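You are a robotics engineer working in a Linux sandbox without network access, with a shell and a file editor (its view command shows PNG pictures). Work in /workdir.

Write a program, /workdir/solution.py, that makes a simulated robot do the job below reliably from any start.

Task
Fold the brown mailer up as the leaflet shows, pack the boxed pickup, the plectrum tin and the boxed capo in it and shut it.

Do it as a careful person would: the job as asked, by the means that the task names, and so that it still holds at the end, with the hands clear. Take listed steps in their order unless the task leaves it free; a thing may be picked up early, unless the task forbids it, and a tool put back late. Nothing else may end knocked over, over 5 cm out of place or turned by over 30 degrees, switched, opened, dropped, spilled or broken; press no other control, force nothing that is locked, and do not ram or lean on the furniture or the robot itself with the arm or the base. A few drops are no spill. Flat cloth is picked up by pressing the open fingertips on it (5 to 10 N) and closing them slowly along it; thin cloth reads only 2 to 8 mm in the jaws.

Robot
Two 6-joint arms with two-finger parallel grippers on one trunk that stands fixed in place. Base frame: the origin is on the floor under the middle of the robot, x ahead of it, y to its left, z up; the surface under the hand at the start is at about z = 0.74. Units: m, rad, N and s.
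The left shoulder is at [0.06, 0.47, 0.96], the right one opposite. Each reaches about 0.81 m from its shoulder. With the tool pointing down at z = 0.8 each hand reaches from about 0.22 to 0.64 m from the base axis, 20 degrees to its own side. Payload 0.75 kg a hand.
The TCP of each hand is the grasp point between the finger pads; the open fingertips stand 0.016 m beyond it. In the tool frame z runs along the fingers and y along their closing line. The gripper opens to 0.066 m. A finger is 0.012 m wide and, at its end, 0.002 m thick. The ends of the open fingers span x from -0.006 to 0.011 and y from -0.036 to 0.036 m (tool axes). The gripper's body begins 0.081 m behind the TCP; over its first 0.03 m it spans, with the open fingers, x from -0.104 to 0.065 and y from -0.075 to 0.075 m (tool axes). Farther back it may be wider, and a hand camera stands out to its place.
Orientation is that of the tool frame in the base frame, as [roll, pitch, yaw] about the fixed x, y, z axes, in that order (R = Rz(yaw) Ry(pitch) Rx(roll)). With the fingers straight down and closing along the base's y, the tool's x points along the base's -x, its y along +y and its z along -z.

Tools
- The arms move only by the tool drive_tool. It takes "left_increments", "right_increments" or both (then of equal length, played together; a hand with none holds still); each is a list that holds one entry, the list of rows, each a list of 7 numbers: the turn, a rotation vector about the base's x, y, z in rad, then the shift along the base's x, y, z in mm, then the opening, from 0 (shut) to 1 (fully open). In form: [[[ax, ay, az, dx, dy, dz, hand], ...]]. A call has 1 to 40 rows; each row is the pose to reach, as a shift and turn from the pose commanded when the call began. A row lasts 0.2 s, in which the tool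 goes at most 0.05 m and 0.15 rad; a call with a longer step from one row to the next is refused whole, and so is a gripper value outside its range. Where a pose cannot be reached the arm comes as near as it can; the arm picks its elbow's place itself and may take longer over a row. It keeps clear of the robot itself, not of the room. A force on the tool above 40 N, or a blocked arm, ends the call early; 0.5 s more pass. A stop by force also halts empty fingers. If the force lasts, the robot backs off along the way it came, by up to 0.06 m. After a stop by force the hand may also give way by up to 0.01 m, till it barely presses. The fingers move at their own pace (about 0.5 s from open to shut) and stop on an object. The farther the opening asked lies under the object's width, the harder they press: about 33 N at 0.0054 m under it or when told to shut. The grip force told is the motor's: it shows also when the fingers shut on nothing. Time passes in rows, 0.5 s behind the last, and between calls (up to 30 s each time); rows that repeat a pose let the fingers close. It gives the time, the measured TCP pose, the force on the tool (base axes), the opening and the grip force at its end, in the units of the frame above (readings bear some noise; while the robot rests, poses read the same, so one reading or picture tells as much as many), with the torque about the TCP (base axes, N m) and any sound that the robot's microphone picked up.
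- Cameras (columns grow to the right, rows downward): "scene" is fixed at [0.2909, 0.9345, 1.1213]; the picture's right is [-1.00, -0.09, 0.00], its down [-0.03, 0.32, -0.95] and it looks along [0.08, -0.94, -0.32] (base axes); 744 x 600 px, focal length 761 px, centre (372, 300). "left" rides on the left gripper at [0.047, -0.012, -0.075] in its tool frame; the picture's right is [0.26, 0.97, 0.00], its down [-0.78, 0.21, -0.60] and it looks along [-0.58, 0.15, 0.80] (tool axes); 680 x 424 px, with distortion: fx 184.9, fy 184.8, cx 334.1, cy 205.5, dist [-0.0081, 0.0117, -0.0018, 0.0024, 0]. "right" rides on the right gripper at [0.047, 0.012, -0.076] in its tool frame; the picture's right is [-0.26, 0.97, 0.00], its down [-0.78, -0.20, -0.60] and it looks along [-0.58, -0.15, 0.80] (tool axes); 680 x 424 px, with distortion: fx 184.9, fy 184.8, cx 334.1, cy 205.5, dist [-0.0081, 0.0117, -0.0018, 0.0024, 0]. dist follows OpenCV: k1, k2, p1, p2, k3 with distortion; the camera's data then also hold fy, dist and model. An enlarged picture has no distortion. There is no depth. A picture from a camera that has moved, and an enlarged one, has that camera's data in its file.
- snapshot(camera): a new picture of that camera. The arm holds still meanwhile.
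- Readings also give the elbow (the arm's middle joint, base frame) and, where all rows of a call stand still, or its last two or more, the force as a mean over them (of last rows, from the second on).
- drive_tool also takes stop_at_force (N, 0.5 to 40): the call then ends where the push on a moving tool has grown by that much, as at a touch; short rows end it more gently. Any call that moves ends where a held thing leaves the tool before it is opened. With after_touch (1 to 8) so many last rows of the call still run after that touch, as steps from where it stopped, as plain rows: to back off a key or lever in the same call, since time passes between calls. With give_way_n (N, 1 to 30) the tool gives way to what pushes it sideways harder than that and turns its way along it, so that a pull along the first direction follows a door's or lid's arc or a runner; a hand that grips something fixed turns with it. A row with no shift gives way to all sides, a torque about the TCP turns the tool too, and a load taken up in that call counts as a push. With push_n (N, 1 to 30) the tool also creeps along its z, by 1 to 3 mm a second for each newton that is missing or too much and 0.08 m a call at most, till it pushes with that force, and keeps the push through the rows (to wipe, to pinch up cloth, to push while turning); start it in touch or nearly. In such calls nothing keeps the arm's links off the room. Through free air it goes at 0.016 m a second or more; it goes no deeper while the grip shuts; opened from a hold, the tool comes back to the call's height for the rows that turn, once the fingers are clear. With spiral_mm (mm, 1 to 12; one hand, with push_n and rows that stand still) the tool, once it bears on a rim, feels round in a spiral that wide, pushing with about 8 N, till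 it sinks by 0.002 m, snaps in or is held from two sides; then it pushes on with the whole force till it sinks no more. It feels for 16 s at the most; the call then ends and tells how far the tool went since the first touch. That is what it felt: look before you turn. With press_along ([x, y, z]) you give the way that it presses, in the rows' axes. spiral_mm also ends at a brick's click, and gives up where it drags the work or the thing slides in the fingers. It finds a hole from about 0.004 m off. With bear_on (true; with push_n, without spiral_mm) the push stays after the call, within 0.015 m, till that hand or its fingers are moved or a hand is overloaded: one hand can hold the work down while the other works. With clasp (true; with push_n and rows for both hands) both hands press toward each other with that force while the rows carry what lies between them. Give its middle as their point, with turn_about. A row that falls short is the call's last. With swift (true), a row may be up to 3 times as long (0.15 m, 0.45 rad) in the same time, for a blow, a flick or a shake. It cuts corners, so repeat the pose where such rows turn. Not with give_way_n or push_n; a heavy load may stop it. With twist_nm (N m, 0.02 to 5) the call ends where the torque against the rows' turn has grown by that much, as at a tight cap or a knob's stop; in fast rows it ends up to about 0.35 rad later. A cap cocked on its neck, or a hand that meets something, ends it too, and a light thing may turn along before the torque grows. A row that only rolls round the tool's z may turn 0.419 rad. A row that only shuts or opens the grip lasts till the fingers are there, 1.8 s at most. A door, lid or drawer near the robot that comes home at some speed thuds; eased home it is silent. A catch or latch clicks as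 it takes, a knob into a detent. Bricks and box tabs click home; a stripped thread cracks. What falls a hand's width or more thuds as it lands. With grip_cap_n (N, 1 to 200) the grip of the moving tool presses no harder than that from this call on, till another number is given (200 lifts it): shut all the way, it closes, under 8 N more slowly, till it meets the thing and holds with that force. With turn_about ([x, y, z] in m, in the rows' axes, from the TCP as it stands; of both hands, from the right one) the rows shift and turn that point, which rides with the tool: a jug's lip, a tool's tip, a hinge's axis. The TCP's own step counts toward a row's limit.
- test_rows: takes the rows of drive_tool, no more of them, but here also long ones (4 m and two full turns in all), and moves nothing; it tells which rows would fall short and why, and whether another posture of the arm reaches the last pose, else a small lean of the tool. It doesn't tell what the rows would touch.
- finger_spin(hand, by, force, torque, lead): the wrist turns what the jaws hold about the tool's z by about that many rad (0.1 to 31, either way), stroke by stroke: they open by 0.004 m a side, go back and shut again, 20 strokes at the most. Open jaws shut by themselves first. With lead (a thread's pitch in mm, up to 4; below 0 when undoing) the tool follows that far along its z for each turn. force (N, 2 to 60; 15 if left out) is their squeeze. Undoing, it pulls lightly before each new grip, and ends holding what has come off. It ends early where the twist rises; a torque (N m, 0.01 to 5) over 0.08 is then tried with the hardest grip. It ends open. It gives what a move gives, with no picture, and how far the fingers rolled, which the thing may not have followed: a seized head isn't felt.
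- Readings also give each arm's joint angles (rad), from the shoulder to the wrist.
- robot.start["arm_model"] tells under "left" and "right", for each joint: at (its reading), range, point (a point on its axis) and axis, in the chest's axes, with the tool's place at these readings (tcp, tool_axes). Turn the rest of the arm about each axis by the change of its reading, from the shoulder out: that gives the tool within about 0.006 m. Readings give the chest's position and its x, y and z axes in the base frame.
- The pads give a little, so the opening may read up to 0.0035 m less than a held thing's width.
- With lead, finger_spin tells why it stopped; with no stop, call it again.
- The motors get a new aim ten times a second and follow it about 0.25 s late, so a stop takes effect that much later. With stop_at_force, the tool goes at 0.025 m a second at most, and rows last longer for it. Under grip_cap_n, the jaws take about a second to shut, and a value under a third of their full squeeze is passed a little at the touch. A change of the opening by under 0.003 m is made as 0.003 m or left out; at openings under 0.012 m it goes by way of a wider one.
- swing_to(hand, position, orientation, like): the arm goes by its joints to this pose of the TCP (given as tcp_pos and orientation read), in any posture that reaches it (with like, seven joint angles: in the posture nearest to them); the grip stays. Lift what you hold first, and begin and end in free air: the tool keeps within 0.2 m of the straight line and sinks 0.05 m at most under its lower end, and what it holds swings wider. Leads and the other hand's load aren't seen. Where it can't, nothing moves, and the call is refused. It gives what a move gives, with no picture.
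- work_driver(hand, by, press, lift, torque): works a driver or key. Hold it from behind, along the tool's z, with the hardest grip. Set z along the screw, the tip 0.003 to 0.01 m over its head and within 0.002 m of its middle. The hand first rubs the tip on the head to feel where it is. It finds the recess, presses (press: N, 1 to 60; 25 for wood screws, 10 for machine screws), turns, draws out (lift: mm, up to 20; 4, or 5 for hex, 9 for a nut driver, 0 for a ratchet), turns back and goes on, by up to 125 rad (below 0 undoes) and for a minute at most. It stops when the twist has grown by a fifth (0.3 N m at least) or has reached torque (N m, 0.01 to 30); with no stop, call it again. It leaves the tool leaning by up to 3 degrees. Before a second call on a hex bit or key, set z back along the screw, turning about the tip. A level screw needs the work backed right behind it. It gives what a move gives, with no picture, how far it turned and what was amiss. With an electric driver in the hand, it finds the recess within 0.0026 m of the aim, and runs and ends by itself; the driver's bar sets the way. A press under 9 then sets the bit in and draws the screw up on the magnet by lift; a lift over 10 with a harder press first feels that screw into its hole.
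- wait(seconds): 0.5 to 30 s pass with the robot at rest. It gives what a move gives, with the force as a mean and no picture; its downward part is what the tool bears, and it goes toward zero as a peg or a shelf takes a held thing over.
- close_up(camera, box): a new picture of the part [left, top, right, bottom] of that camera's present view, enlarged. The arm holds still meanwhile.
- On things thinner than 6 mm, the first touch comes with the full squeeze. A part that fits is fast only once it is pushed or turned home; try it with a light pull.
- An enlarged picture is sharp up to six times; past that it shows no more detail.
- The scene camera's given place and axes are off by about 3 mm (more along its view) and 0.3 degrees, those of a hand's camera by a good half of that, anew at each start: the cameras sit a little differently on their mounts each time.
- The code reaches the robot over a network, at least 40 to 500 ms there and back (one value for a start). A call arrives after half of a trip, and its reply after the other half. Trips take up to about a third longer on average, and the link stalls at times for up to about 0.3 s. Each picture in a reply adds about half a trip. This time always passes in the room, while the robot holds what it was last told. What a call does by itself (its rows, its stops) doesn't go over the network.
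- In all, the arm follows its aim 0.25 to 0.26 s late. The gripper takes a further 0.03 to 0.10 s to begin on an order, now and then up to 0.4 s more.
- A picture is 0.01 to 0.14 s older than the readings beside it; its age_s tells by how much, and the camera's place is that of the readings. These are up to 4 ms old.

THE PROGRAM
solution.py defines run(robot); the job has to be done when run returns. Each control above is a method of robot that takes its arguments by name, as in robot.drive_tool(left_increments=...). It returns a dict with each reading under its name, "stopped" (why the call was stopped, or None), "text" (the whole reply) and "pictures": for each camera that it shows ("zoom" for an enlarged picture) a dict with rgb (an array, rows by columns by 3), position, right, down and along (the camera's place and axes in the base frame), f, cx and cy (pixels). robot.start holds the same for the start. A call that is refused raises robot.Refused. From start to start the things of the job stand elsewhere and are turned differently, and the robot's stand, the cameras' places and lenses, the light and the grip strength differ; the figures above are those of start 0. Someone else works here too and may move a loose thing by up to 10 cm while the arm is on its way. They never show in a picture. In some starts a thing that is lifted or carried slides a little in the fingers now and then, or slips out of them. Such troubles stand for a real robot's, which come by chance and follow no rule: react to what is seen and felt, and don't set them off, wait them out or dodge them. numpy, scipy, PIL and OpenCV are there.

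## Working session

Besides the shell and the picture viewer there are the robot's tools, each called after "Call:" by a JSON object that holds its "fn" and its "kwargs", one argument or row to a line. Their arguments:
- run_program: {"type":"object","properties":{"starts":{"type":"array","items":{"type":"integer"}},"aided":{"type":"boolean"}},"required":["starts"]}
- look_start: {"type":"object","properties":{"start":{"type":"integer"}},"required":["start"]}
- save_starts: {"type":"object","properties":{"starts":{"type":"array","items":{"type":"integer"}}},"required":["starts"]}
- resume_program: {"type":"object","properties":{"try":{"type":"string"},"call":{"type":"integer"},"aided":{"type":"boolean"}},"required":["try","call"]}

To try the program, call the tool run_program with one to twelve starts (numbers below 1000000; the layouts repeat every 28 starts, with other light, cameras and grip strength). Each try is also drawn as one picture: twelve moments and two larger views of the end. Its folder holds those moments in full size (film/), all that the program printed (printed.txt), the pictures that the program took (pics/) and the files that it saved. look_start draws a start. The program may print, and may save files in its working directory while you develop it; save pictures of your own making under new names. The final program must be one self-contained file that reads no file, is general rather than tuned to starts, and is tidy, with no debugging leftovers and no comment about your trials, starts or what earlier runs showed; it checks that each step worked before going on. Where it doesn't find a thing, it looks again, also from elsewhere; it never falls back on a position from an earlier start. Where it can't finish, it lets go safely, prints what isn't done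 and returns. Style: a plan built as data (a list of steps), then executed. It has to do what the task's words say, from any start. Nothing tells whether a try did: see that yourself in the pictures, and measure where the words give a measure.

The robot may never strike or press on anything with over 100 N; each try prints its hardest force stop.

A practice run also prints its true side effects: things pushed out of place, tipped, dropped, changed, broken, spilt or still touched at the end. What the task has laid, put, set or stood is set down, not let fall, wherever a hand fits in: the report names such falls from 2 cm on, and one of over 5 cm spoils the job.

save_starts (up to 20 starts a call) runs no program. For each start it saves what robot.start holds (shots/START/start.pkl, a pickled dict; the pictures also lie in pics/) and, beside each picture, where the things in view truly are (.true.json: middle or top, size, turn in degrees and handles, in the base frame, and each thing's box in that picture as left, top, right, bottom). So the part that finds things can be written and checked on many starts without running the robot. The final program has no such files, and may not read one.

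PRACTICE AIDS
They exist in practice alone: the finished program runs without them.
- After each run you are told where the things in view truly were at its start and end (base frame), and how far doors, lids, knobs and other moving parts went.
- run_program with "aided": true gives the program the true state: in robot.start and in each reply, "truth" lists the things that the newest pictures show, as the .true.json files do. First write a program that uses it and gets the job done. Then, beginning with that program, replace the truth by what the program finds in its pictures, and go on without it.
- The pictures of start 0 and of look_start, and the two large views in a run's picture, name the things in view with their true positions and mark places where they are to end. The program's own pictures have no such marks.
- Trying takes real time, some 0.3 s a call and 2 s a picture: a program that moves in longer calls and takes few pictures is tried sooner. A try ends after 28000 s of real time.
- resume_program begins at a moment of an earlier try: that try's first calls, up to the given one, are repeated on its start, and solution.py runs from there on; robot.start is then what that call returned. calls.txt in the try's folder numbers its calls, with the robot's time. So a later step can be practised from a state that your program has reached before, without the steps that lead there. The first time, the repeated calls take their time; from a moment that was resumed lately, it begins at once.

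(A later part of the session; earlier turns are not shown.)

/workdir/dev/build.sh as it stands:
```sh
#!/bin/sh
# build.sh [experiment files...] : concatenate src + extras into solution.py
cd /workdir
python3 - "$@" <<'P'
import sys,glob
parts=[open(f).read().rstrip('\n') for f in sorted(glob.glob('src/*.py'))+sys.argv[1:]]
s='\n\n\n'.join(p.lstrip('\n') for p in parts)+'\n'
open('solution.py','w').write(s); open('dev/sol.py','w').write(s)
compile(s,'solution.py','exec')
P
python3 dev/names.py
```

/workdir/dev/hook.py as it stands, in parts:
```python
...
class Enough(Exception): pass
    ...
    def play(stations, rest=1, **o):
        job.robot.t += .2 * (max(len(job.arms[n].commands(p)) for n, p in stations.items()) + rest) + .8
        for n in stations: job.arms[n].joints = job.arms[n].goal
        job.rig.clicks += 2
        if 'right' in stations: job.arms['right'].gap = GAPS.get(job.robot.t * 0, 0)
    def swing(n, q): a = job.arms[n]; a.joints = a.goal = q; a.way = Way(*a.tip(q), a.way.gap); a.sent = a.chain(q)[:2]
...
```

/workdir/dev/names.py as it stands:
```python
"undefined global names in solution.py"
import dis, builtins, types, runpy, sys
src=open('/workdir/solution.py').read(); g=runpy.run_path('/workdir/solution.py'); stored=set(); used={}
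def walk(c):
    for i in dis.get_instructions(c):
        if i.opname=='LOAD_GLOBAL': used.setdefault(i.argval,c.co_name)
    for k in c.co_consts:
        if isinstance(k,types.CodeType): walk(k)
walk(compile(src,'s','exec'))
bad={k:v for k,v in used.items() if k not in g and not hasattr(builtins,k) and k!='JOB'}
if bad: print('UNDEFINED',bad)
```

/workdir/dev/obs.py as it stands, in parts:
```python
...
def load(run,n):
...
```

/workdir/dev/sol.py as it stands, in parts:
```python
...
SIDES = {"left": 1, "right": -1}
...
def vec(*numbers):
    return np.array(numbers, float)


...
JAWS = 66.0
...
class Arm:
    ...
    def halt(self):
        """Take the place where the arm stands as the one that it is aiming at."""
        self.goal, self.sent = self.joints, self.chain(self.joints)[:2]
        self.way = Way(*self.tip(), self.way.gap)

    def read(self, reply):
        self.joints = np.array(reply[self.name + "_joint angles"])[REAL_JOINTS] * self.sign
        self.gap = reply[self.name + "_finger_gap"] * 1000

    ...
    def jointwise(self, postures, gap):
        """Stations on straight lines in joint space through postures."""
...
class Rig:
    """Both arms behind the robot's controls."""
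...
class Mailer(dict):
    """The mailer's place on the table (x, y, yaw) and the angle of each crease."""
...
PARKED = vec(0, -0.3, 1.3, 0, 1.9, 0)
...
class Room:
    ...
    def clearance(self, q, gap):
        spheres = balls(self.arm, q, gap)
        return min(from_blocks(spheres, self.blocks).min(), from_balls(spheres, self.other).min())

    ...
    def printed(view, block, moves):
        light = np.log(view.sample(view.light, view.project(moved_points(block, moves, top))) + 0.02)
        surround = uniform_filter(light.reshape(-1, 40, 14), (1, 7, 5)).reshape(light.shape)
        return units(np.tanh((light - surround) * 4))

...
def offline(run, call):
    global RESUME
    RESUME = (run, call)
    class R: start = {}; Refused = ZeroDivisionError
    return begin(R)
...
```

```bash
cd /workdir && cp -r src src_083
grep -v -E '^     \. |^        T' runs/083_start77/log.txt | sed -n '/pack the pickup/,$p' | cut -c1-220 | head -70
```

```text
== CP 381 before pack the pickup x1 t=1246
  goods 386 v2 board [ 379 -297] 11 e4 pickup [ 394 -373] 15 e4 tin [ 379 -293] 7 e4 capo [ 363 -215] 16 e4
    386 right 1 at [  54. -380.   14.] lean 16 az 15 close 105 q345 [ 0.   1.2 -0. ]
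    settle 389 pickup 0.83 [ 1.1 -1.1] -0.5
    inhand 394 pickup 0.89 [-0.3  0.9 -2.8] [ 0.  -3.   0.7] gap 41.5 true [ 2.4  1.3 -2.4]
  look 403 v3 a0.57 x=347 y=10 yaw=-0 moved [4 1 0]
  goods 408 v2 pickup [341 -40] -180 e3
== CP 408 before pack the tin x1 t=1336
  goods 413 v2 board [ 381 -298] -169 e5 tin [ 379 -293] 4 e4 capo [ 366 -218] 20 e6
    413 right 5 at [  30. -303.   14.] lean 16 az -176 close -86 q345 [-0.3  0.5 -2.4]
    settle 415 tin 0.85 [-0.9 -0.2] 0.6
  STOP 417 stopped in row 12 (right hand): the held thing left the tool; the commanded pose is now the measured one
  look 429 v3 a0.64 front=90 back=90 lid=-1 tuck=3 LFE=90 LBE=90 LW=-1 LO=90 LT=90 LI=90 RFE=90 RBE=90 RW=-1 RO=90 RT=90 RI=90 x=344 y=9 yaw=0 moved [-4 -1  1]
== CP 429 before pack the tin x2 t=1399
  goods 434 v2 board [ 380 -297] 11 e4 capo [ 366 -218] 18 e6 tin [ 353 -176] 15 e8
     opt 0 -3 around2#1@1 | -19 tuck#24@19
     opt 1 -3 around2#1@1 | -19 tuck#24@18
     opt 2 -3 around2#1@1 | -19 tuck#24@19
     opt 3 -3 around2#1@1 | -19 tuck#24@19
     opt 4 -3 around2#1@1 | -19 tuck#24@24
     opt 5 -3 around2#1@1 | -19 tuck#24@23
  look 443 v3 a0.60 front=90 back=90 lid=-0 tuck=2 LFE=90 LBE=90 LW=-4 LO=90 LT=90 LI=90 RFE=90 RBE=90 RW=1 RO=90 RT=90 RI=90 x=343 y=5 yaw=1 moved [ 0 -4  1]
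== CP 443 before pack the tin x3 t=1446
  goods 448 v2 board [ 380 -297] 11 e5 capo [ 366 -215] 16 e6 tin [ 352 -174] 14 e8
  look 458 v3 a0.68 front=90 back=90 lid=1 tuck=1 LFE=90 LBE=90 LW=1 LO=90 LT=90 LI=90 RFE=90 RBE=90 RW=1 RO=90 RT=90 RI=90 x=346 y=11 yaw=-1 moved [ 3  6 -1]
== CP 458 before pack the tin x4 t=1483
  goods 463 v2 board [ 380 -298] 11 e4 capo [ 364 -218] 17 e4 tin [ 352 -175] 15 e7
  look 472 v3 a0.55 front=90 back=90 lid=-1 tuck=5 LFE=90 LBE=90 LW=-1 LO=90 LT=90 LI=90 RFE=90 RBE=90 RW=1 RO=90 RT=90 RI=90 x=345 y=10 yaw=0 moved [-1  0  1]
== CP 475 end t=1530
```

View /workdir/runs/083_start77/film.png

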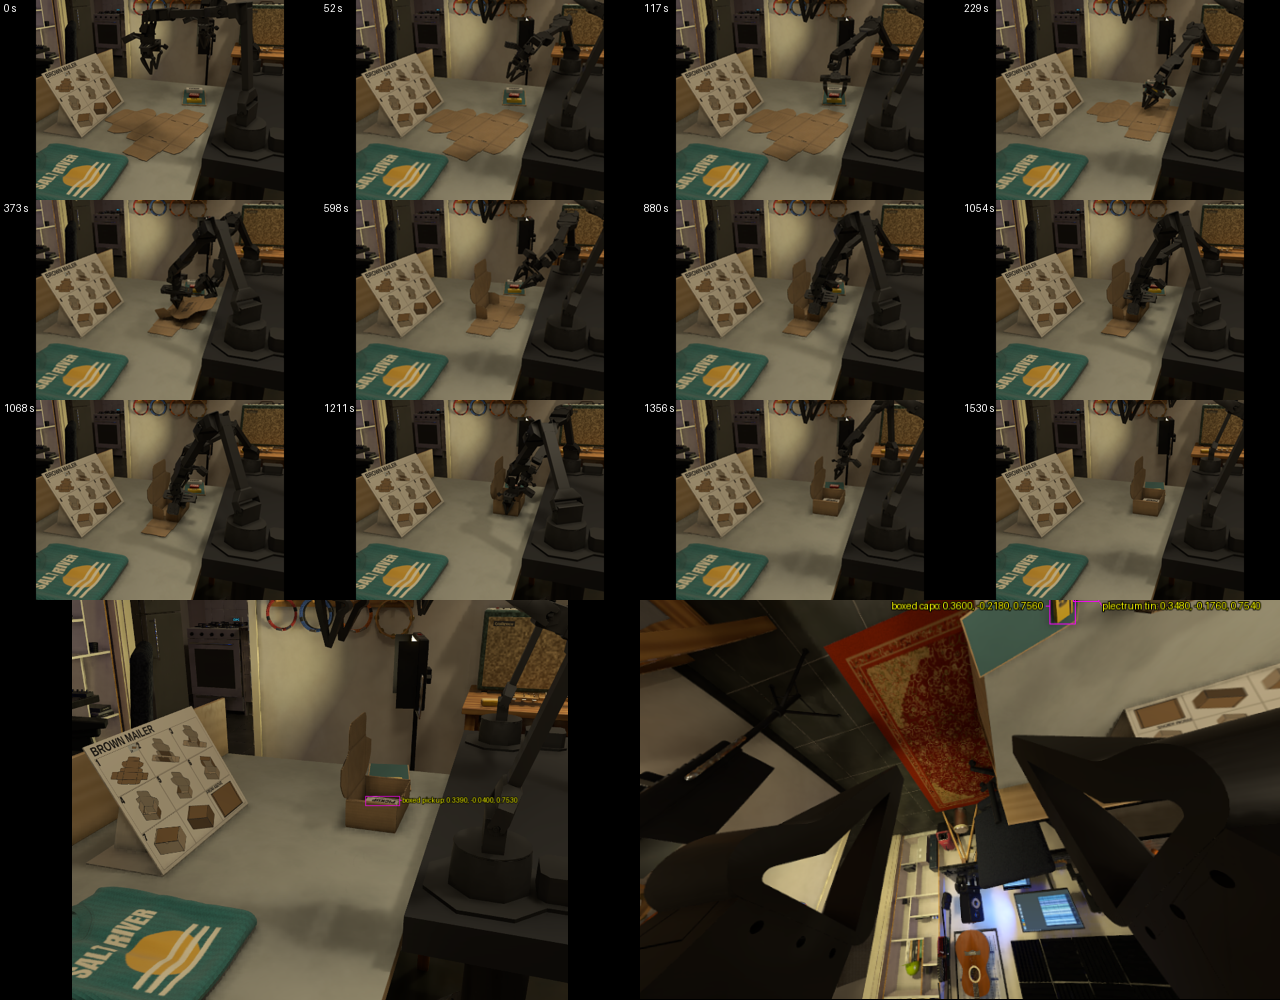

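```bash
cd /workdir && for s in 82 91; do echo "--- $s"; grep -v -E '^     \. |^        T' runs/083_start$s/log.txt | sed -n '1,/roll the right/p' | grep -v -E '^  goods' | sed -e 's/ lean.*//' -e 's/tuck=.*RI=[-0-9]*//' | cut -c1-170 | sed -n '/fold the back wall up x1/,/lift the right/p' | head -48; done
```

```text
--- 82
== CP 65 before fold the back wall up x1 t=178
    65 right 15 at [40. -0.  5.]
    69 left 14 at [ 82. 128.   4.]
  look 81 v3 a0.85 LBE=19 x=318 y=95 yaw=1 moved [ 2 -1 -2]
    81 left 15 at [106. 109.  20.]
  look 94 v3 a0.78 back=78 LBE=25 x=313 y=93 yaw=-0 moved [-5 -3 -1]
    94 right 12 at [  91. -118.  147.]
    102 left 15 at [-3. 15. 27.]
  look 125 v3 a0.14 back=92 LBE=-40 RBE=-40 x=414 y=93 yaw=0 moved [0 0 0] OFF x 414/399 y 93/97
  look 137 v3 a0.78 front=0 back=93 lid=3  x=398 y=96 yaw=1 moved [-16   3   1]
== CP 137 before turn the left back ear in x1 t=435
    137 right 9 at [-25. -20.   5.]
    141 left 3 at [102. 119.  22.]
  look 159 v3 a0.83 back=84 LBE=79 RBE=-42 x=395 y=93 yaw=3 moved [-3 -3  1]
== CP 159 before lay the blank square x2 t=543
    159 left 7 at [ -0. 135.   5.]
    164 right 7 at [  -0. -205.    3.]
  look 180 v3 a0.84 x=406 y=98 yaw=-4 moved [1 0 0]
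== CP 180 before turn the right back ear in x1 t=613
    180 left 7 at [-25.  20.   5.]
    184 right 1 at [ 105. -119.   22.]
  look 206 v3 a0.82 back=85 LBE=80 RBE=79 x=409 y=97 yaw=-3 moved [ 3 -1  0]
== CP 206 before fold the front wall up and its left ear in x1 t=721
    206 right 10 at [-45.  -0.   5.]
    210 left 10 at [-82. 128.   4.]
  look 221 v3 a0.75 LFE=29 x=410 y=96 yaw=-4 moved [ 1 -2  0]
    221 left 4 at [-106.  109.   19.]
  look 234 v3 a0.82 front=61 LFE=34 x=414 y=92 yaw=-5 moved [ 4 -4 -1]
    234 right 14 at [-80. -50.  35.]
  look 248 v3 a0.81 front=87 LFE=33 RFE=1 x=413 y=96 yaw=-5 moved [ 8 -2 -1]
    248 left 12 at [-55. 141.  43.]
  look 263 v3 a0.81 back=85 LFE=84 x=413 y=95 yaw=-5 moved [ 1 -1  0]
== CP 263 before fold the front wall up and its right ear in x1 t=924
    263 left 9 at [-62.   0.  40.]
  look 277 v3 a0.87 front=89 LFE=84 RFE=-0 x=407 y=97 yaw=-4 moved [ 2 -1  0]
    277 right 14 at [ -81. -138.   43.]
  look 292 v3 a0.81 back=86 RFE=86 x=405 y=100 yaw=-4 moved [-1  3  0]
== CP 292 before lift the right side flap x1 t=1041
--- 91
== CP 75 before fold the back wall up x1 t=207
    75 right 15 at [40.  0.  5.]
    79 left 14 at [ 82. 128.   4.]
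  look 91 v3 a0.78 LBE=17 x=323 y=107 yaw=3 moved [ 0 -2 -1]
    91 left 15 at [106. 109.  20.]
  look 105 v3 a0.44 back=80 LBE=20 x=323 y=107 yaw=3 moved [0 0 0] OFF x 323/319
  look 131 v8 a0.58 front=1 back=38 lid=-1  x=301 y=99 yaw=8 moved [-23  -7   5]
== CP 131 before lay the blank square x2 t=430
    131 left 15 at [ 0. 55.  2.]
    134 right 13 at [   0. -205.    2.]
  look 148 v3 a0.69 x=313 y=97 yaw=2 moved [-2 -3  2]
== CP 148 before fold the back wall up x2 t=501
    148 right 1 at [ 181. -118.   89.]
    154 left 15 at [-3. 15. 27.]
  look 174 v3 a0.82 back=93 LBE=-31 RBE=-33 x=395 y=98 yaw=-3 moved [-19   5   2]
== CP 174 before turn the left back ear in x1 t=614
    174 right 15 at [-25. -20.   5.]
    178 left 10 at [ 98. 125.  22.]
  look 195 v3 a0.85 back=85 LBE=78 RBE=-33 x=395 y=95 yaw=-2 moved [ 0 -4  0]
== CP 195 before turn the right back ear in x1 t=706
    195 left 9 at [-25.  20.   5.]
    199 right 3 at [ 101. -124.   22.]
  look 220 v3 a0.81 back=82 LBE=77 RBE=82 x=394 y=95 yaw=-2 moved [-1  1  0]
== CP 220 before fold the front wall up and its left ear in x1 t=818
    220 right 10 at [-45. -30.   5.]
    224 left 11 at [-82. 128.   3.]
  look 236 v3 a0.67 LFE=30 x=396 y=96 yaw=-3 moved [ 1  0 -1]
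    236 left 7 at [-105.  109.   19.]
  look 249 v3 a0.72 front=45 LFE=30 x=416 y=97 yaw=-2 moved [21  1  1]
  look 260 v3 a0.74 front=19 back=85 lid=-2  x=426 y=93 yaw=-4 moved [ 9 -4 -2]
== CP 260 before lay the blank square x3 t=968
    260 left 6 at [  0. 205.   5.]
    265 right 13 at [  -0. -135.    3.]
  look 281 v3 a0.67 x=410 y=101 yaw=-4 moved [5 3 0]
== CP 281 before fold the front wall up and its left ear in x2 t=1032
    281 right 13 at [-45.  -0.   5.]
    285 left 14 at [-92. 110.  28.]
  look 298 v3 a0.69 front=61 LFE=32 x=412 y=101 yaw=-7 moved [ 2 -1 -3]
    298 right 15 at [-80. -15.  35.]
  look 312 v3 a0.84 front=91 LFE=32 RFE=2 x=406 y=93 yaw=-4 moved [ 1 -5  0]
    312 left 8 at [-55. 141.  43.]
  look 327 v3 a0.79 back=83 LFE=80 x=406 y=93 yaw=-4 moved [-1  0  0]
== CP 327 before fold the front wall up and its right ear in x1 t=1203
    327 left 3 at [-61.  15.  40.]
  look 340 v3 a0.82 front=88 LFE=80 RFE=2 x=406 y=101 yaw=-5 moved [ 1  3 -1]
    340 right 15 at [ -80. -138.   43.]
  look 355 v3 a0.81 back=84 RFE=90 x=408 y=102 yaw=-3 moved [2 1 1]
== CP 355 before lift the right side flap x1 t=1312
```

```bash
cd /workdir && sed -n 150,336p src/a_core.py
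```

```text
        self.gap = reply[self.name + "_finger_gap"] * 1000

    def chain(self, q):
        """TCP, tool axes, joint axes and joint points at the joint angles q."""
        waist = rot_z(q[0])
        elbow = self.shoulder + waist @ rot_y(q[1] + self.crook)[:, 2] * self.upper
        fore = waist @ rot_y(q[1] + q[2] - np.pi / 2)
        wrist = elbow + fore[:, 0] * self.fore
        rolled = fore @ rot_x(q[3])
        bent = rolled @ rot_y(q[4])
        rot = bent @ rot_x(q[5]) @ HAND_IN_LINK
        axes = np.array([UP, waist[:, 1], waist[:, 1], fore[:, 0], rolled[:, 1], bent[:, 0]])
        points = np.array([self.shoulder, self.shoulder, elbow, wrist, wrist, wrist])
        return wrist + rot[:, 2] * self.hand, rot, axes, points

    def tip(self, q=None):
        """True pose of the point between the fingertips at motor angles q (the present ones)."""
        pos, rot = self.chain((self.joints if q is None else q) + self.offset)[:2]
        return pos + rot @ TIP, rot

    def radius(self, pos):
        return np.linalg.norm((pos - self.shoulder)[:2])

    def solve(self, way, bent=1):
        """Motor angles for a way point with the wrist bent one way or the other, or None."""
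        reach = way.pos - way.rot @ (TIP + UP * self.hand) - self.shoulder
        radius = np.hypot(reach[0], reach[1])
        cosine = (reach @ reach - self.upper ** 2 - self.fore ** 2) / (2 * self.upper * self.fore)
        if abs(cosine) > 0.992:
            return None
        bend = np.arccos(cosine)
        waist = np.arctan2(reach[1], reach[0])
        lift = (np.arctan2(radius, reach[2]) - self.crook
                - np.arctan2(self.fore * np.sin(bend), self.upper + self.fore * cosine))
        elbow = bend + self.crook
        m = (rot_z(waist) @ rot_y(lift + elbow - np.pi / 2)).T @ way.rot @ HAND_IN_LINK.T
        roll, spin = np.arctan2(bent * vec(m[1, 0], m[0, 1]), bent * vec(-m[2, 0], m[0, 2]))
        pitch = bent * np.arccos(np.clip(m[0, 0], -1, 1))
        q = vec(waist, lift, elbow, roll, pitch, spin) - self.offset
        within = np.all(q > self.limits[0]) and np.all(q < self.limits[1])
        return q if within and abs(pitch) > 0.15 else None

    def aim(self, q, force):
        """Angles to command so that the soft joints come to rest at q, pressing with force."""
        pos, rot, axes, points = self.chain(q)
        masses = ((7.85, (points[1] + points[2]) / 2, 2), (7.35, (points[2] + points[3]) / 2, 3),
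                  (8.8, points[3] + rot @ vec(-8, 0, 85), 6))
        weight = np.zeros(6)
        for newtons, centre, carriers in masses:
            weight[:carriers] -= (newtons * np.cross(axes, centre - points)[:, 2])[:carriers]
        pressing = np.cross(axes, pos + rot @ TIP - points) @ force
        friction = FRICTION + FRICTION_PER_LOAD * np.abs(weight)
        return q + self.bias - SAG * weight + friction * self.sliding + pressing / STIFFNESS

    def cartesian(self, ways, start=None, least=1):
        """Stations (angles, way) a fifth of a second apart on straight lines through ways."""
        stations, (q, last) = [], start or (self.goal, self.way)
        for way in ways:
            spin = rot_log(way.rot @ last.rot.T)
            count = int(np.ceil(max(np.linalg.norm(way.pos - last.pos) / (way.speed / 5),
                                    np.linalg.norm(spin) / 0.125,
                                    np.linalg.norm(way.force - last.force) / 2.5,
                                    abs(way.gap - last.gap) / (way.speed / 3), least)))
            for t in np.arange(1, count + 1) / count:
                between = Way(last.pos + t * (way.pos - last.pos), rot_exp(t * spin) @ last.rot,
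                              last.gap + t * (way.gap - last.gap),
                              last.force + t * (way.force - last.force))
                before, q = q, self.solve(between, np.sign(q[4]))
                if q is None or np.abs(q - before).max() > 1.5:
                    raise Failed(f"the {self.name} hand cannot reach {between.pos.round()}")
                stations.append((q, between))
            stay = max(way.stay, 0.6 * ((way.gap > 0) != (last.gap > 0)))
            stations += stations[-1:] * round(stay * 5)
            last = way
        return stations

    def jointwise(self, postures, gap):
        """Stations on straight lines in joint space through postures."""
        stations, last = [], self.goal
        for q in postures:
            poses = [self.tip(last + t * (q - last)) for t in np.linspace(0, 1, 7)]
            count = int(np.ceil(max(max(np.linalg.norm(b[0] - a[0]) / 38,
                                        np.linalg.norm(rot_log(b[1] @ a[1].T)) / 0.13)
                                    for a, b in zip(poses, poses[1:])) * 6 + 1e-6))
            count = max(count, int(np.abs(q - last).max() / 0.2) + 1)
            for t in np.arange(1, count + 1) / count:
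                between = last + t * (q - last)
                stations.append((between, Way(*self.tip(between), gap)))
            last = q
        return stations

    def commands(self, stations):
        """Poses to send for stations, each within a row's reach of the last."""
        poses, (pos, rot) = [], self.sent
        for index, (q, way) in enumerate(stations):
            self.sliding = np.clip(self.sliding + (q - self.goal) / 0.003, -1, 1)
            self.goal, self.way = q, way
            new_pos, new_rot = self.chain(self.aim(q, way.force))[:2]
            spin = rot_log(new_rot @ rot.T)
            count = int(max(np.linalg.norm(new_pos - pos) / 49, np.linalg.norm(spin) / 0.147)) + 1
            poses += [Pose(pos + t * (new_pos - pos), rot_exp(t * spin) @ rot, way.gap, index)
                      for t in np.arange(1, count + 1) / count]
            pos, rot = new_pos, new_rot
        return poses


class Rig:
    """Both arms behind the robot's controls."""

    def __init__(self, robot):
        self.robot = robot
        self.arms = {name: Arm(name, robot.start) for name in SIDES}
        self.reply, self.clicks, self.laden = robot.start, 0, False
        self.cap, self.caps = FULL_GRIP, dict.fromkeys(SIDES, FULL_GRIP)

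    def take(self, reply):
        self.reply = reply
        self.clicks += (reply.get("heard") or "").count("click")
        for arm in self.arms.values():
            arm.read(reply)

    def swing(self, name, q):
        """Go to a posture by an absolute command, which tells what the arm is aiming at."""
        arm = self.arms[name]
        arm.sliding, arm.bias = np.sign(q - arm.joints), np.zeros(6)
        arm.sent = arm.chain(arm.aim(q, np.zeros(3)))[:2]
        self.take(self.robot.swing_to(
            hand=name, position=(arm.sent[0] / 1000).tolist(),
            orientation=Rotation.from_matrix(arm.sent[1]).as_euler("xyz").tolist(),
            like=np.insert(q * arm.sign, 2, 0).tolist()))
        arm.goal, arm.way = q, Way(*arm.tip(q), arm.way.gap)

    def send(self, poses):
        """One call with as many poses for each of its hands; returns the row that it stopped in."""
        arguments = {}
        for name, part in poses.items():
            pos, rot = self.arms[name].sent
            if self.caps[name] != self.cap:
                arguments["grip_cap_n"] = self.caps[name] = self.cap
            arguments[name + "_increments"] = [[
                [*rot_log(pose.rot @ rot.T).tolist(), *(pose.pos - pos).tolist(),
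                 float(np.clip(pose.gap / JAWS, 0, 1))] for pose in part]]
            self.arms[name].sent = part[-1][:2]
        self.take(self.robot.drive_tool(**arguments))
        stopped = self.reply["stopped"]
        if stopped:
            for name in poses:
                self.arms[name].halt()
            if "left the tool" not in stopped:
                raise Failed(stopped)
            if self.laden:
                self.laden = False
                raise Failed(stopped)
            return int(re.search(r"\d+|$", stopped)[0] or 1)
        return None

    def play(self, stations, rest=1):
        """Send the stations of one or both arms, then stand still for some rows.

        Where card merely slides out of the jaws, the move is taken up again.
        """
        poses = {name: self.arms[name].commands(part) for name, part in stations.items()}
        total = max(map(len, poses.values())) + rest
        poses = {name: part + part[-1:] * (total - len(part)) for name, part in poses.items()}
        for first in range(0, total, 40):
            row = self.send({name: part[first:first + 40] for name, part in poses.items()})
            if row is not None:
                return self.play({name: stations[name][part[min(first + row, total - 1)].station:]
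                                  for name, part in poses.items()}, rest)
        for name in poses:
            if np.abs(self.arms[name].goal - self.arms[name].joints).max() > 0.35:
                self.swing(name, self.arms[name].joints)
                raise Failed(f"the {name} arm did not get where it was sent")

    def follow(self, name, *ways, rest=1):
        self.play({name: self.arms[name].cartesian(ways)}, rest)

    def trim(self, name):
        """With the hand in free air: take out what is left of the joints' tracking error."""
        arm = self.arms[name]
        if np.abs(arm.goal - arm.joints).max() > 0.1:
            raise Failed(f"something is in the way of the {name} arm")
        if np.linalg.norm(arm.tip()[0] - arm.way.pos) > 1.2:
            goal, way = arm.goal, arm.way
            arm.bias = arm.bias + goal - arm.joints
            arm.goal = arm.joints
            self.play({name: [(goal, way)]})
```

```bash
cd /workdir && ls runs/083_start91 | grep -v -E '^(obs|cp)_' ; sed -n '98,114p' runs/083_start91/calls.txt | cut -c1-200; echo; sed -n '102,116p' runs/083_start82/calls.txt | cut -c1-200; grep -h -E "did not get|in the way|no free way|cannot reach" runs/08[123]_*/printed.txt | sort | uniq -c
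```

```text
calls.txt
film
film.png
log.txt
pics
printed.txt
solution.py
98 278.8 s drive_tool
99 279.0 s snapshot
100 285.0 s drive_tool
101 285.2 s snapshot
102 288.0 s drive_tool
103 288.1 s snapshot
104 294.8 s drive_tool
105 295.9 s swing_to
106 298.0 s drive_tool
107 300.7 s drive_tool
108 301.6 s swing_to
109 305.2 s drive_tool
110 311.1 s drive_tool
111 312.0 s swing_to
112 316.9 s drive_tool
113 317.1 s snapshot
114 320.9 s drive_tool

102 308.6 s drive_tool
103 312.9 s drive_tool
104 314.0 s drive_tool
105 314.2 s snapshot
106 316.5 s drive_tool
107 319.0 s drive_tool
108 327.7 s drive_tool
109 336.4 s drive_tool
110 345.1 s drive_tool
111 353.2 s drive_tool
112 355.7 s drive_tool
113 357.6 s drive_tool
114 361.4 s drive_tool
115 368.9 s drive_tool
116 377.8 s drive_tool
      1 fold the back wall up: the left arm did not get where it was sent
      1 fold the back wall up: the right arm did not get where it was sent
      2 pack the tin: the left arm did not get where it was sent
```

```bash
cd /workdir/dev && cat obs.py | head -30; python3 - <<'P'
from sol import *
import pickle
np.set_printoptions(precision=2)
for r,n in (('083_start91',105),('083_start82',125)):
    d=pickle.load(open(f'/workdir/runs/{r}/obs_{n:04d}.pkl','rb'))
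    print(r,d['holding'],[(v['name'],v['n'],v['joints']) for v in d['views']])
import glob
for r in glob.glob('/workdir/runs/08[12]_*'):
    t=open(r+'/printed.txt').read()
    if 'did not get' in t: print(r)
P
sed -n '117,127p' ../runs/083_start82/calls.txt
```

```text
import sys,glob,pickle; sys.path.insert(0,'/workdir/dev')
from sol import *
def show(run,a=0,b=9999):
    for f in sorted(glob.glob(f'/workdir/runs/{run}/obs_*.pkl')):
        n=int(f[-8:-4])
        if a<=n<=b:
            d=pickle.load(open(f,'rb')); print(n,d['kind'],''.join(v['name'][0] for v in d['views']),mstr({k:v for k,v in d['true'].items() if k in d['fresh']}))
if __name__=='__main__': show(sys.argv[1],*map(int,sys.argv[2:]))
def load(run,n):
    d=pickle.load(open(f'/workdir/runs/{run}/obs_{n:04d}.pkl','rb'))
    st=pickle.load(open(sorted(glob.glob(f'/workdir/runs/{run}/cp_*.pkl'))[0],'rb'))['pics']
    arms={k:Arm(k,st) for k in SIDES}
    for k,a in arms.items(): View(st['pictures'][k],a); a.offset,a.camera_shift=d['calib'][k]
    V=[]
    for r in d['views']:
        a=arms[r['name']]; a.joints=r['joints']; a.gap=r['gap']; p=dict(r['picture']); p['rgb']=cv2.imdecode(p['rgb'],1)
        V.append(View(p,a,r['hidden'])); V[-1].raw=p['rgb']
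    d['V']=V; d['arms']=arms; d['prior']=Mailer(d['prior']); t=d['true']
    d['T']=d['prior'].but({k:t[k] for k in CREASES if k in d['fresh']}).but({k:t[k]+(d['gauge'] or {}).get(k,0) for k in PLACE if k in d['fresh']})
    return d
def draw(v,*ms,gamma=.7):
    im=np.ascontiguousarray((255*(v.raw/255.)**gamma).astype(np.uint8)[:,:,::-1])
    for m,c in zip(ms,((0,255,0),(0,0,255),(255,255,0))):
        pan,pts=v.edges(m)[:2]
        for p in v.project(carry(m.frames(),pan,pts)): cv2.circle(im,tuple(np.int32(p.round())),1,c,-1)
    return im
def sheet(ims,cols=3,out='/workdir/dev/m.png'):
    ims=ims+[ims[0]*0]*(-len(ims)%cols); cv2.imwrite(out,np.vstack([np.hstack(ims[i:i+cols]) for i in range(0,len(ims),cols)]))
083_start91 {'left': 'ear', 'right': None} [('right', 99, array([0.67, 0.36, 1.47, 0.41, 0.87, 0.05])), ('right', 101, array([ 1.32,  0.61,  1.34, -0.17,  0.45, -1.77])), ('right', 103, array([ 1.54,  0.64,  1.29, -0.81,  1.19, -1.52]))]
083_start82 {'left': None, 'right': None} [('right', 117, array([ 1.35,  0.94,  0.74, -0.78,  1.28,  0.63])), ('left', 120, array([-0.07,  0.55,  1.57, -0.65,  1.23, -1.57])), ('left', 123, array([-1.14,  0.8 ,  1.07,  0.27,  1.47,  1.22]))]
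/workdir/runs/082_start68
117 377.9 s snapshot
118 383.6 s drive_tool
119 388.5 s drive_tool
120 388.7 s snapshot
121 397.7 s drive_tool
122 399.0 s drive_tool
123 399.2 s snapshot
124 405.2 s drive_tool
125 406.2 s swing_to
126 408.4 s drive_tool
127 411.0 s drive_tool
```

```bash
cd /workdir/dev && python3 - <<'P'
from sol import *
import sol,pickle
np.set_printoptions(precision=2)
for r,c,n,name in (('083_start91',75,105,'right'),('083_start82',65,125,'left')):
    job=offline(r,c); d=pickle.load(open(f'/workdir/runs/{r}/obs_{n:04d}.pkl','rb'))
    job.mailer=Mailer(d['prior']); job.doubtful=d['focus']
    for a in job.arms.values(): a.goal=PARKED
    q=d['views'][-1]['joints']; arm=job.arms[name]; arm.goal=q
    if name=='right': print('other hidden',d['views'][-1]['hidden'][[0,20,30]].round())
    room=job.room(name); room.other=d['views'][-1]['hidden']
    route=room.route(q,PARKED,66); print(r,q,route)
    st=arm.jointwise(route,66); print(len(st)); 
    for q,w in st[::3]: print(q,w.pos.round(),round(room.clearance(q,66)))
print(arm.limits)
P
grep -n "did not get" -B3 ../runs/082_start68/log.txt | head; grep -c swing_to ../runs/083_*/calls.txt
```

```text
other hidden [[ 374.  231.  790.    5.]
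 [ 364.  322.  836.   25.]
 [ 283.  415. 1067.   42.]]
083_start91 [ 1.54  0.64  1.29 -0.81  1.19 -1.52] [array([ 0. , -0.3,  1.3,  0. ,  1.9,  0. ])]
29
[ 1.48  0.61  1.29 -0.78  1.21 -1.47] [254.  39. 913.] 84
[ 1.33  0.51  1.29 -0.7   1.29 -1.31] [319. -12. 953.] 36
[ 1.17  0.42  1.29 -0.62  1.36 -1.16] [369. -72. 991.] 52
[ 1.01  0.32  1.29 -0.53  1.43 -1.  ] [ 404. -137. 1027.] 85
[ 0.85  0.22  1.29 -0.45  1.51 -0.84] [ 425. -204. 1061.] 85
[ 0.69  0.12  1.3  -0.36  1.58 -0.68] [ 430. -268. 1094.] 85
[ 0.53  0.03  1.3  -0.28  1.65 -0.53] [ 423. -329. 1125.] 85
[ 0.37 -0.07  1.3  -0.2   1.73 -0.37] [ 404. -382. 1154.] 85
[ 0.21 -0.17  1.3  -0.11  1.8  -0.21] [ 375. -426. 1182.] 85
[ 0.05 -0.27  1.3  -0.03  1.88 -0.05] [ 339. -460. 1207.] 85
083_start82 [-1.14  0.8   1.07  0.27  1.47  1.22] [array([-1.12,  0.47,  1.37,  0.27,  1.5 ,  1.26]), array([-0.33, -0.64,  1.1 ,  0.04,  1.22,  0.09]), array([ 0. , -0.3,  1.3,  0. ,  1.9,  0. ])]
34
[-1.13  0.69  1.17  0.27  1.48  1.23] [319.  45. 865.] 43
[-1.08  0.42  1.35  0.26  1.49  1.2 ] [324.  93. 946.] 38
[-0.97  0.26  1.32  0.23  1.45  1.04] [ 365.  111. 1029.] 55
[-0.85  0.1   1.28  0.2   1.41  0.87] [ 396.  145. 1117.] 85
[-0.74 -0.06  1.24  0.16  1.37  0.7 ] [ 410.  194. 1205.] 85
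[-0.63 -0.22  1.2   0.13  1.33  0.54] [ 404.  252. 1292.] 85
[-0.52 -0.38  1.17  0.1   1.29  0.37] [ 374.  315. 1373.] 85
[-0.4  -0.53  1.13  0.07  1.25  0.2 ] [ 320.  375. 1445.] 85
[-0.3  -0.61  1.12  0.04  1.29  0.08] [ 291.  410. 1456.] 85
[-0.2  -0.5   1.18  0.03  1.49  0.05] [ 333.  422. 1368.] 85
[-0.1  -0.4   1.24  0.01  1.7   0.03] [ 347.  445. 1286.] 85
[ 0.  -0.3  1.3  0.   1.9  0. ] [ 337.  470. 1219.] 85
[[-2.99 -1.76  0.09 -2.99 -1.77 -2.99]
 [ 2.99  1.16  2.75  2.99  2.14  2.99]]
../runs/083_start77/calls.txt:12
../runs/083_start79/calls.txt:8
../runs/083_start80/calls.txt:8
../runs/083_start82/calls.txt:13
../runs/083_start84/calls.txt:6
../runs/083_start87/calls.txt:8
../runs/083_start91/calls.txt:13
../runs/083_start96/calls.txt:4
```

```bash
cd /workdir && cat > dev/x_park.py <<'E'
def experiment(job):
    np.set_printoptions(precision=2)
    for n in SIDES: job.rig.swing(n, PARKED)
    def go(name, route, rest):
        arm = job.arms[name]
        try: job.rig.play({name: arm.jointwise(route, JAWS)}, rest)
        except Failed as e: print('F', e)
    take = job.rig.take
    def tk(reply):
        take(reply); print(job.robot.n, *('%s %s' % (n[0], a.joints - a.goal) for n, a in job.arms.items() if np.abs(a.joints - a.goal).max() > .06), reply['text'][:90].replace('\n', ' ') if 'short' in reply['text'] else '')
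    job.rig.take = tk
    a = vec(-1.14, .8, 1.07, .27, 1.47, 1.22); r = [vec(-1.12, .47, 1.37, .27, 1.5, 1.26), vec(-.33, -.64, 1.1, .04, 1.22, .09), PARKED]
    go('left', [r[0], a], 3); go('left', r, 0); job.rig.swing('left', PARKED)
    go('right', [vec(1.32, .61, 1.34, -.17, .45, -1.77)], 3); go('right', [vec(1.54, .64, 1.29, -.81, 1.19, -1.52)], 3); go('right', [PARKED], 0)
    print(job.rig.reply['text'])
E
sh dev/build.sh dev/hook.py dev/x_park.py
```

```text
(no output)
```

Call:
{"fn": "run_program", "kwargs": {
  "starts": [82],
  "aided": true
}}

```text
start 82: the program ran to its end; ended at 34 s after 8 calls; force stops 0; side effects: none; picture: runs/084_start82/film.png
truly, at the start (base frame, m): brown mailer middle [0.31, 0.074, 0.741], turned -81.0 degrees; boxed pickup middle [0.385, -0.392, 0.758], turned -130.0 degrees; brown mailer inside top [0.314, 0.075, 0.743], turned -81.0 degrees; plectrum tin middle [0.325, -0.336, 0.756], turned -139.0 degrees; boxed capo middle [0.267, -0.283, 0.756], turned -128.0 degrees; brown mailer right outer wall middle [0.33, -0.058, 0.741], turned to 0.0 degrees (shut 90.0, open 0.0); brown mailer right front ear middle [0.233, -0.061, 0.741], turned to -0.0 degrees (shut 90.0, open 0.0); brown mailer front wall middle [0.214, 0.06, 0.741], turned to 0.0 degrees (shut 90.0, open 0.0); brown mailer right wall top middle [0.336, -0.097, 0.741], turned to 0.0 degrees (shut 90.0, open 0.0); brown mailer right inner wall middle [0.341, -0.135, 0.741], turned to 0.0 degrees (shut 90.0, open 0.0); brown mailer right back ear middle [0.423, -0.033, 0.741], turned to 0.0 degrees (shut 90.0, open 0.0); brown mailer back wall middle [0.406, 0.089, 0.741], turned to -0.0 degrees (shut 90.0, open 0.0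); order board middle [0.327, -0.339, 0.744], turned -133.0 degrees; brown mailer left front ear middle [0.197, 0.181, 0.741], turned to -0.0 degrees (shut 90.0, open 0.0); brown mailer left outer wall middle [0.289, 0.207, 0.741], turned to 0.0 degrees (shut 90.0, open 0.0); brown mailer right lid wing middle [0.517, -0.009, 0.741], turned to 0.0 degrees (shut 90.0, open 0.0)
truly, at the end (base frame, m): brown mailer middle [0.31, 0.074, 0.741], turned -81.0 degrees; boxed pickup middle [0.385, -0.392, 0.758], turned -130.0 degrees; brown mailer inside top [0.314, 0.075, 0.743], turned -81.0 degrees; plectrum tin middle [0.325, -0.336, 0.756], turned -139.0 degrees; boxed capo middle [0.267, -0.283, 0.756], turned -128.0 degrees
truly, parts that move: brown mailer right outer wall turns from 90 (shut) to 0 (open) degrees: 0 at the start, 0 to 0 on the way, 0 at the end; brown mailer right front ear turns from 90 (shut) to 0 (open) degrees: -0 at the start, -0 to -0 on the way, -0 at the end; brown mailer front wall turns from 90 (shut) to 0 (open) degrees: 0 at the start, 0 to 0 on the way, 0 at the end; brown mailer right wall top turns from 90 (shut) to 0 (open) degrees: 0 at the start, 0 to 0 on the way, 0 at the end; brown mailer right inner wall turns from 90 (shut) to 0 (open) degrees: 0 at the start, 0 to 0 on the way, 0 at the end; brown mailer right back ear turns from 90 (shut) to 0 (open) degrees: 0 at the start, 0 to 0 on the way, 0 at the end; brown mailer back wall turns from 90 (shut) to 0 (open) degrees: -0 at the start, -0 to -0 on the way, -0 at the end; brown mailer left front ear turns from 90 (shut) to 0 (open) degrees: -0 at the start, -0 to -0 on the way, -0 at the end
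3 
4 
5 
6 
7 
8 
time_s: 34.0
left_tcp_pos: [0.3287, 0.4693, 1.2324]
left_orientation: [3.14, 0.241, 3.14]
left_contact_force: [-2.5, -0.2, -1.4]
left_torque: [0.06, -0.11, 0.01]
left_finger_gap: 0.0659
left_finger_force: 0.1
left_joint angles: [0.003, -0.298, 0.0, 1.297, -0.002, 1.902, 0.002]
left_elbow: [0.029, 0.47, 1.2638]
right_tcp_pos: [0.3281, -0.4705, 1.2323]
right_orientation: [3.141, 0.246, -3.14]
right_contact_force: [7.2, 0.1, 6.8]
right_torque: [-0.09, -0.25, -0.04]
right_finger_gap: 0.0659
right_finger_force: 0.1
right_joint angles: [-0.002, -0.304, 0.0, 1.304, 0.0, 1.895, -0.003]
right_elbow: [0.027, -0.4699, 1.2641]
right joints allow a turn about the tool's z of: [2.967, -2.967]
chest position: [-0.0002, -0.0, 0.9599]
chest axes: [[1.0, 0.0, 0.0], [0.0, 1.0, 0.0], [0.0, 0.0, 1.0]]
```

```bash
cd /workdir && cat > dev/x_park.py <<'E'
RESUME = ('083_start91', 75)
def experiment(job):
    np.set_printoptions(precision=2)
    job.rig.take(job.robot.wait(seconds=0.5))
    for a in job.arms.values(): a.halt(); print(a.joints)
    arm = job.arms['right']
    try: job.rig.play({'right': arm.jointwise([PARKED], JAWS)}, 0)
    except Failed as e: print('F', e)
E
cat >> dev/x_park.py <<'E'
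_send = Rig.send
def _sd(self, poses):
    r = _send(self, poses); print('\n'.join(l for l in self.reply['text'].split('\n') if not l.startswith(('left', 'chest', 'right_t', 'right_f')))); return r
Rig.send = _sd
E
sh dev/build.sh dev/hook.py dev/x_park.py
```

```text
(no output)
```

Call:
{"fn": "resume_program", "kwargs": {
  "try": "083_start91",
  "call": 103,
  "aided": true
}}

```text
start 91: the program ran to its end; ended at 296 s after 2 calls; force stops 0; side effects: wj order board was pushed out of place; wj box left back ear is still touched; picture: runs/085_start91/film.png
truly, at the start (base frame, m): brown mailer middle [0.335, 0.184, 0.741], turned -79.0 degrees; boxed pickup middle [0.365, -0.171, 0.758], turned 113.0 degrees; brown mailer inside top [0.339, 0.185, 0.743], turned -79.0 degrees; plectrum tin middle [0.442, -0.142, 0.756], turned 104.0 degrees; boxed capo middle [0.516, -0.115, 0.756], turned 115.0 degrees; order board middle [0.439, -0.144, 0.744], turned 110.0 degrees; brown mailer right inner wall middle [0.376, -0.023, 0.741], turned to 0.0 degrees (shut 90.0, open 0.0); brown mailer front wall middle [0.24, 0.165, 0.741], turned to 0.0 degrees (shut 90.0, open 0.0); brown mailer right outer wall middle [0.361, 0.053, 0.741], turned to 0.0 degrees (shut 90.0, open 0.0); brown mailer right front ear middle [0.265, 0.045, 0.741], turned to -0.0 degrees (shut 90.0, open 0.0); brown mailer right wall top middle [0.369, 0.015, 0.741], turned to 0.0 degrees (shut 90.0, open 0.0); brown mailer back wall middle [0.43, 0.203, 0.741], turned to -0.0 degrees (shut 90.0, open 0.0); brown mailer right back ear middle [0.453, 0.083, 0.741], turned to 0.0 degrees (shut 90.0, open 0.0); brown mailer left outer wall middle [0.309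, 0.316, 0.741], turned to 0.0 degrees (shut 90.0, open 0.0); brown mailer left front ear middle [0.217, 0.286, 0.741], turned to -0.0 degrees (shut 90.0, open 0.0); brown mailer left back ear middle [0.405, 0.323, 0.741], turned to 0.0 degrees (shut 90.0, open 0.0)
truly, at the end (base frame, m): brown mailer middle [0.319, 0.107, 0.742], turned -86.0 degrees; boxed pickup middle [0.41, -0.296, 0.758], turned 113.0 degrees; brown mailer inside top [0.323, 0.108, 0.743], turned -86.0 degrees; plectrum tin middle [0.488, -0.268, 0.756], turned 104.0 degrees; boxed capo middle [0.561, -0.241, 0.756], turned 115.0 degrees; brown mailer left back ear middle [0.37, 0.232, 0.777], turned to 19.5 degrees (shut 90.0, open 0.0); brown mailer left lid wing middle [0.398, 0.227, 0.87], turned to 0.0 degrees (shut 90.0, open 0.0); brown mailer left outer wall middle [0.311, 0.241, 0.741], turned to 0.2 degrees (shut 90.0, open 0.0); brown mailer left wall top middle [0.308, 0.28, 0.742], turned to 0.0 degrees (shut 90.0, open 0.0); brown mailer left inner wall middle [0.306, 0.318, 0.742], turned to -0.0 degrees (shut 90.0, open 0.0); brown mailer back wall middle [0.387, 0.112, 0.777], turned to 79.2 degrees (shut 90.0, open 0.0); brown mailer lid middle [0.405, 0.113, 0.871], turned to 0.0 degrees (shut 90.0, open 0.0); brown mailer left front ear middle [0.216, 0.224, 0.742], turned to 0.2 degrees (shut 90.0, open 0.0); brown mailer front wall middle [0.223, 0.101, 0.742], turned to 0.0 degrees (shut 90.0, open 0.0); brown mailer tuck flap middle [0.422, 0.115, 0.961], turned to -0.0 degrees (shut 90.0, open 0.0); brown mailer right back ear middle [0.395, -0.011, 0.776], turned to 0.0 degrees (shut 90.0, open 0.0)
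truly, parts that move: brown mailer right inner wall turns from 90 (shut) to 0 (open) degrees: 0 at the start, 0 to 0 on the way, -0 at the end; brown mailer front wall turns from 90 (shut) to 0 (open) degrees: 0 at the start, 0 to 0 on the way, 0 at the end; brown mailer right outer wall turns from 90 (shut) to 0 (open) degrees: 0 at the start, 0 to 0 on the way, -0 at the end; brown mailer right front ear turns from 90 (shut) to 0 (open) degrees: -0 at the start, -0 to -0 on the way, 0 at the end; brown mailer right wall top turns from 90 (shut) to 0 (open) degrees: 0 at the start, 0 to 0.2 on the way, 0.2 at the end; brown mailer back wall turns from 90 (shut) to 0 (open) degrees: -0 at the start, -0 to 79.4 on the way, 79.2 at the end; brown mailer right back ear turns from 90 (shut) to 0 (open) degrees: 0 at the start, 0 to 0 on the way, 0 at the end; brown mailer left outer wall turns from 90 (shut) to 0 (open) degrees: 0 at the start, 0 to 0.2 on the way, 0.2 at the end
[-0.25  0.55  2.41 -1.97  1.    2.7 ]
[ 1.54  0.64  1.29 -0.81  1.19 -1.52]
time_s: 296.1
right_orientation: [-3.126, 0.227, 3.136]
right_contact_force: [2.9, 0.5, 0.0]
right_joint angles: [0.035, -0.272, 0.0, 1.253, -0.026, 1.936, 0.03]
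right_elbow: [0.0369, -0.4709, 1.265]
right joints allow a turn about the tool's z of: [2.967, -2.967]
```

```bash
cd /workdir && sed -n 1,150p src/a_core.py
```

```text
"""Fold the brown mailer, pack the pickup, the tin and the capo, and shut it.

Lengths are in millimetres, forces in newtons, and angles in degrees except those of joints.
The mailer's own axes are u (towards the lid), v (to the left) and w (up from the table).
"""
import copy
import itertools
import re
from collections import Counter, namedtuple
from contextlib import suppress

import cv2
import numpy as np
from scipy.ndimage import uniform_filter
from scipy.spatial.distance import cdist
from scipy.spatial.transform import Rotation

TABLE = 740.0
SIDES = {"left": 1, "right": -1}
OTHER = {"left": "right", "right": "left"}
UP = np.array([0.0, 0.0, 1.0])


class Failed(Exception):
    """A step could not be carried out."""


class Cramped(Failed):
    """A hand has no room for what it is to do."""


# ------------------------------------------------------------------ geometry

def vec(*numbers):
    return np.array(numbers, float)


def unit(v):
    return np.asarray(v, float) / np.linalg.norm(v)


def sind(a):
    return np.sin(np.radians(a))


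def cosd(a):
    return np.cos(np.radians(a))


def rot_x(a):
    c, s = np.cos(a), np.sin(a)
    return np.array([[1, 0, 0], [0, c, -s], [0, s, c]])


def rot_y(a):
    c, s = np.cos(a), np.sin(a)
    return np.array([[c, 0, s], [0, 1, 0], [-s, 0, c]])


def rot_z(a):
    c, s = np.cos(a), np.sin(a)
    return np.array([[c, -s, 0], [s, c, 0], [0, 0, 1]])


def about_u(degrees):
    return rot_x(np.radians(degrees))


def about_v(degrees):
    return rot_y(np.radians(degrees))


def about_w(degrees):
    return rot_z(np.radians(degrees))


def bearing(v):
    return np.degrees(np.arctan2(v[1], v[0]))


def rot_exp(v):
    return cv2.Rodrigues(np.asarray(v, float))[0]


def rot_log(matrix):
    return Rotation.from_matrix(matrix).as_rotvec()


def attitude(azimuth, lean, closing):
    """Tool axes of a hand that leans towards an azimuth, its jaws closing along another one."""
    z = -vec(cosd(azimuth) * sind(lean), sind(azimuth) * sind(lean), cosd(lean))
    x = unit(np.cross(vec(cosd(closing), sind(closing), 0), z))
    return np.stack([x, np.cross(z, x), z], axis=1)


# ------------------------------------------------------------------ the arms

JAWS = 66.0
FULL_GRIP = 200
TIP = vec(3.5, 0, 16)
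STIFFNESS = vec(50, 265, 227, 78, 37, 10.4) * 1e3
SAG = vec(0, 3.0, 1.6, 14, 8, 0) * 1e-6
FRICTION = vec(2.2, 4.0, 4.5, 2.0, 2.5, 2.0) * 1e-3
FRICTION_PER_LOAD = vec(0, 1.2, 0.4, 0, 0, 0) * 1e-6
HAND_IN_LINK = np.array([[0, 0, 1.0], [0, 1, 0], [-1, 0, 0]])
REAL_JOINTS = [0, 1, 3, 4, 5, 6]

# A place for the point between the fingertips, with the opening, the force to press with,
# the speed (mm/s) on the way there and the seconds to stay.
Way = namedtuple("Way", "pos rot gap force speed stay", defaults=(0.0, np.zeros(3), 45.0, 0.0))
Pose = namedtuple("Pose", "pos rot gap station")


def shoulder_of(name):
    return vec(60, 470 * SIDES[name], 0)


class Arm:
    """Kinematics of one arm, its calibration, and what it has last been told."""

    def __init__(self, name, start):
        model = start["arm_model"][name]
        points = np.array(model["point"]) * 1000
        self.name = name
        self.sign = vec(-1, 1, 1, -1, 1, -1) if name == "left" else np.ones(6)
        self.shoulder = np.array(start["chest position"]) * 1000 + points[1]
        upper = points[3] - points[1]
        self.upper = np.linalg.norm(upper)
        self.fore = np.linalg.norm(points[5] - points[3])
        self.hand = np.linalg.norm(np.array(model["tcp"]) * 1000 - points[5])
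        outward = np.cross(model["axis"][1], UP)
        self.crook = np.arctan2(upper @ outward, upper[2]) - model["at"][1]
        self.limits = np.array(model["range"])[REAL_JOINTS].T + [[0.06], [-0.06]]
        self.limits[1, 2] = 2.75  # bent further, the elbow brings the hand too near the robot
        self.offset = np.zeros(6)
        self.camera_shift, self.white = np.zeros(3), None
        self.bias = np.zeros(6)
        self.sliding = np.zeros(6)
        self.read(start)
        self.way = Way(*self.tip(), JAWS)
        self.halt()

    def halt(self):
        """Take the place where the arm stands as the one that it is aiming at."""
        self.goal, self.sent = self.joints, self.chain(self.joints)[:2]
        self.way = Way(*self.tip(), self.way.gap)

    def read(self, reply):
        self.joints = np.array(reply[self.name + "_joint angles"])[REAL_JOINTS] * self.sign
        self.gap = reply[self.name + "_finger_gap"] * 1000
```

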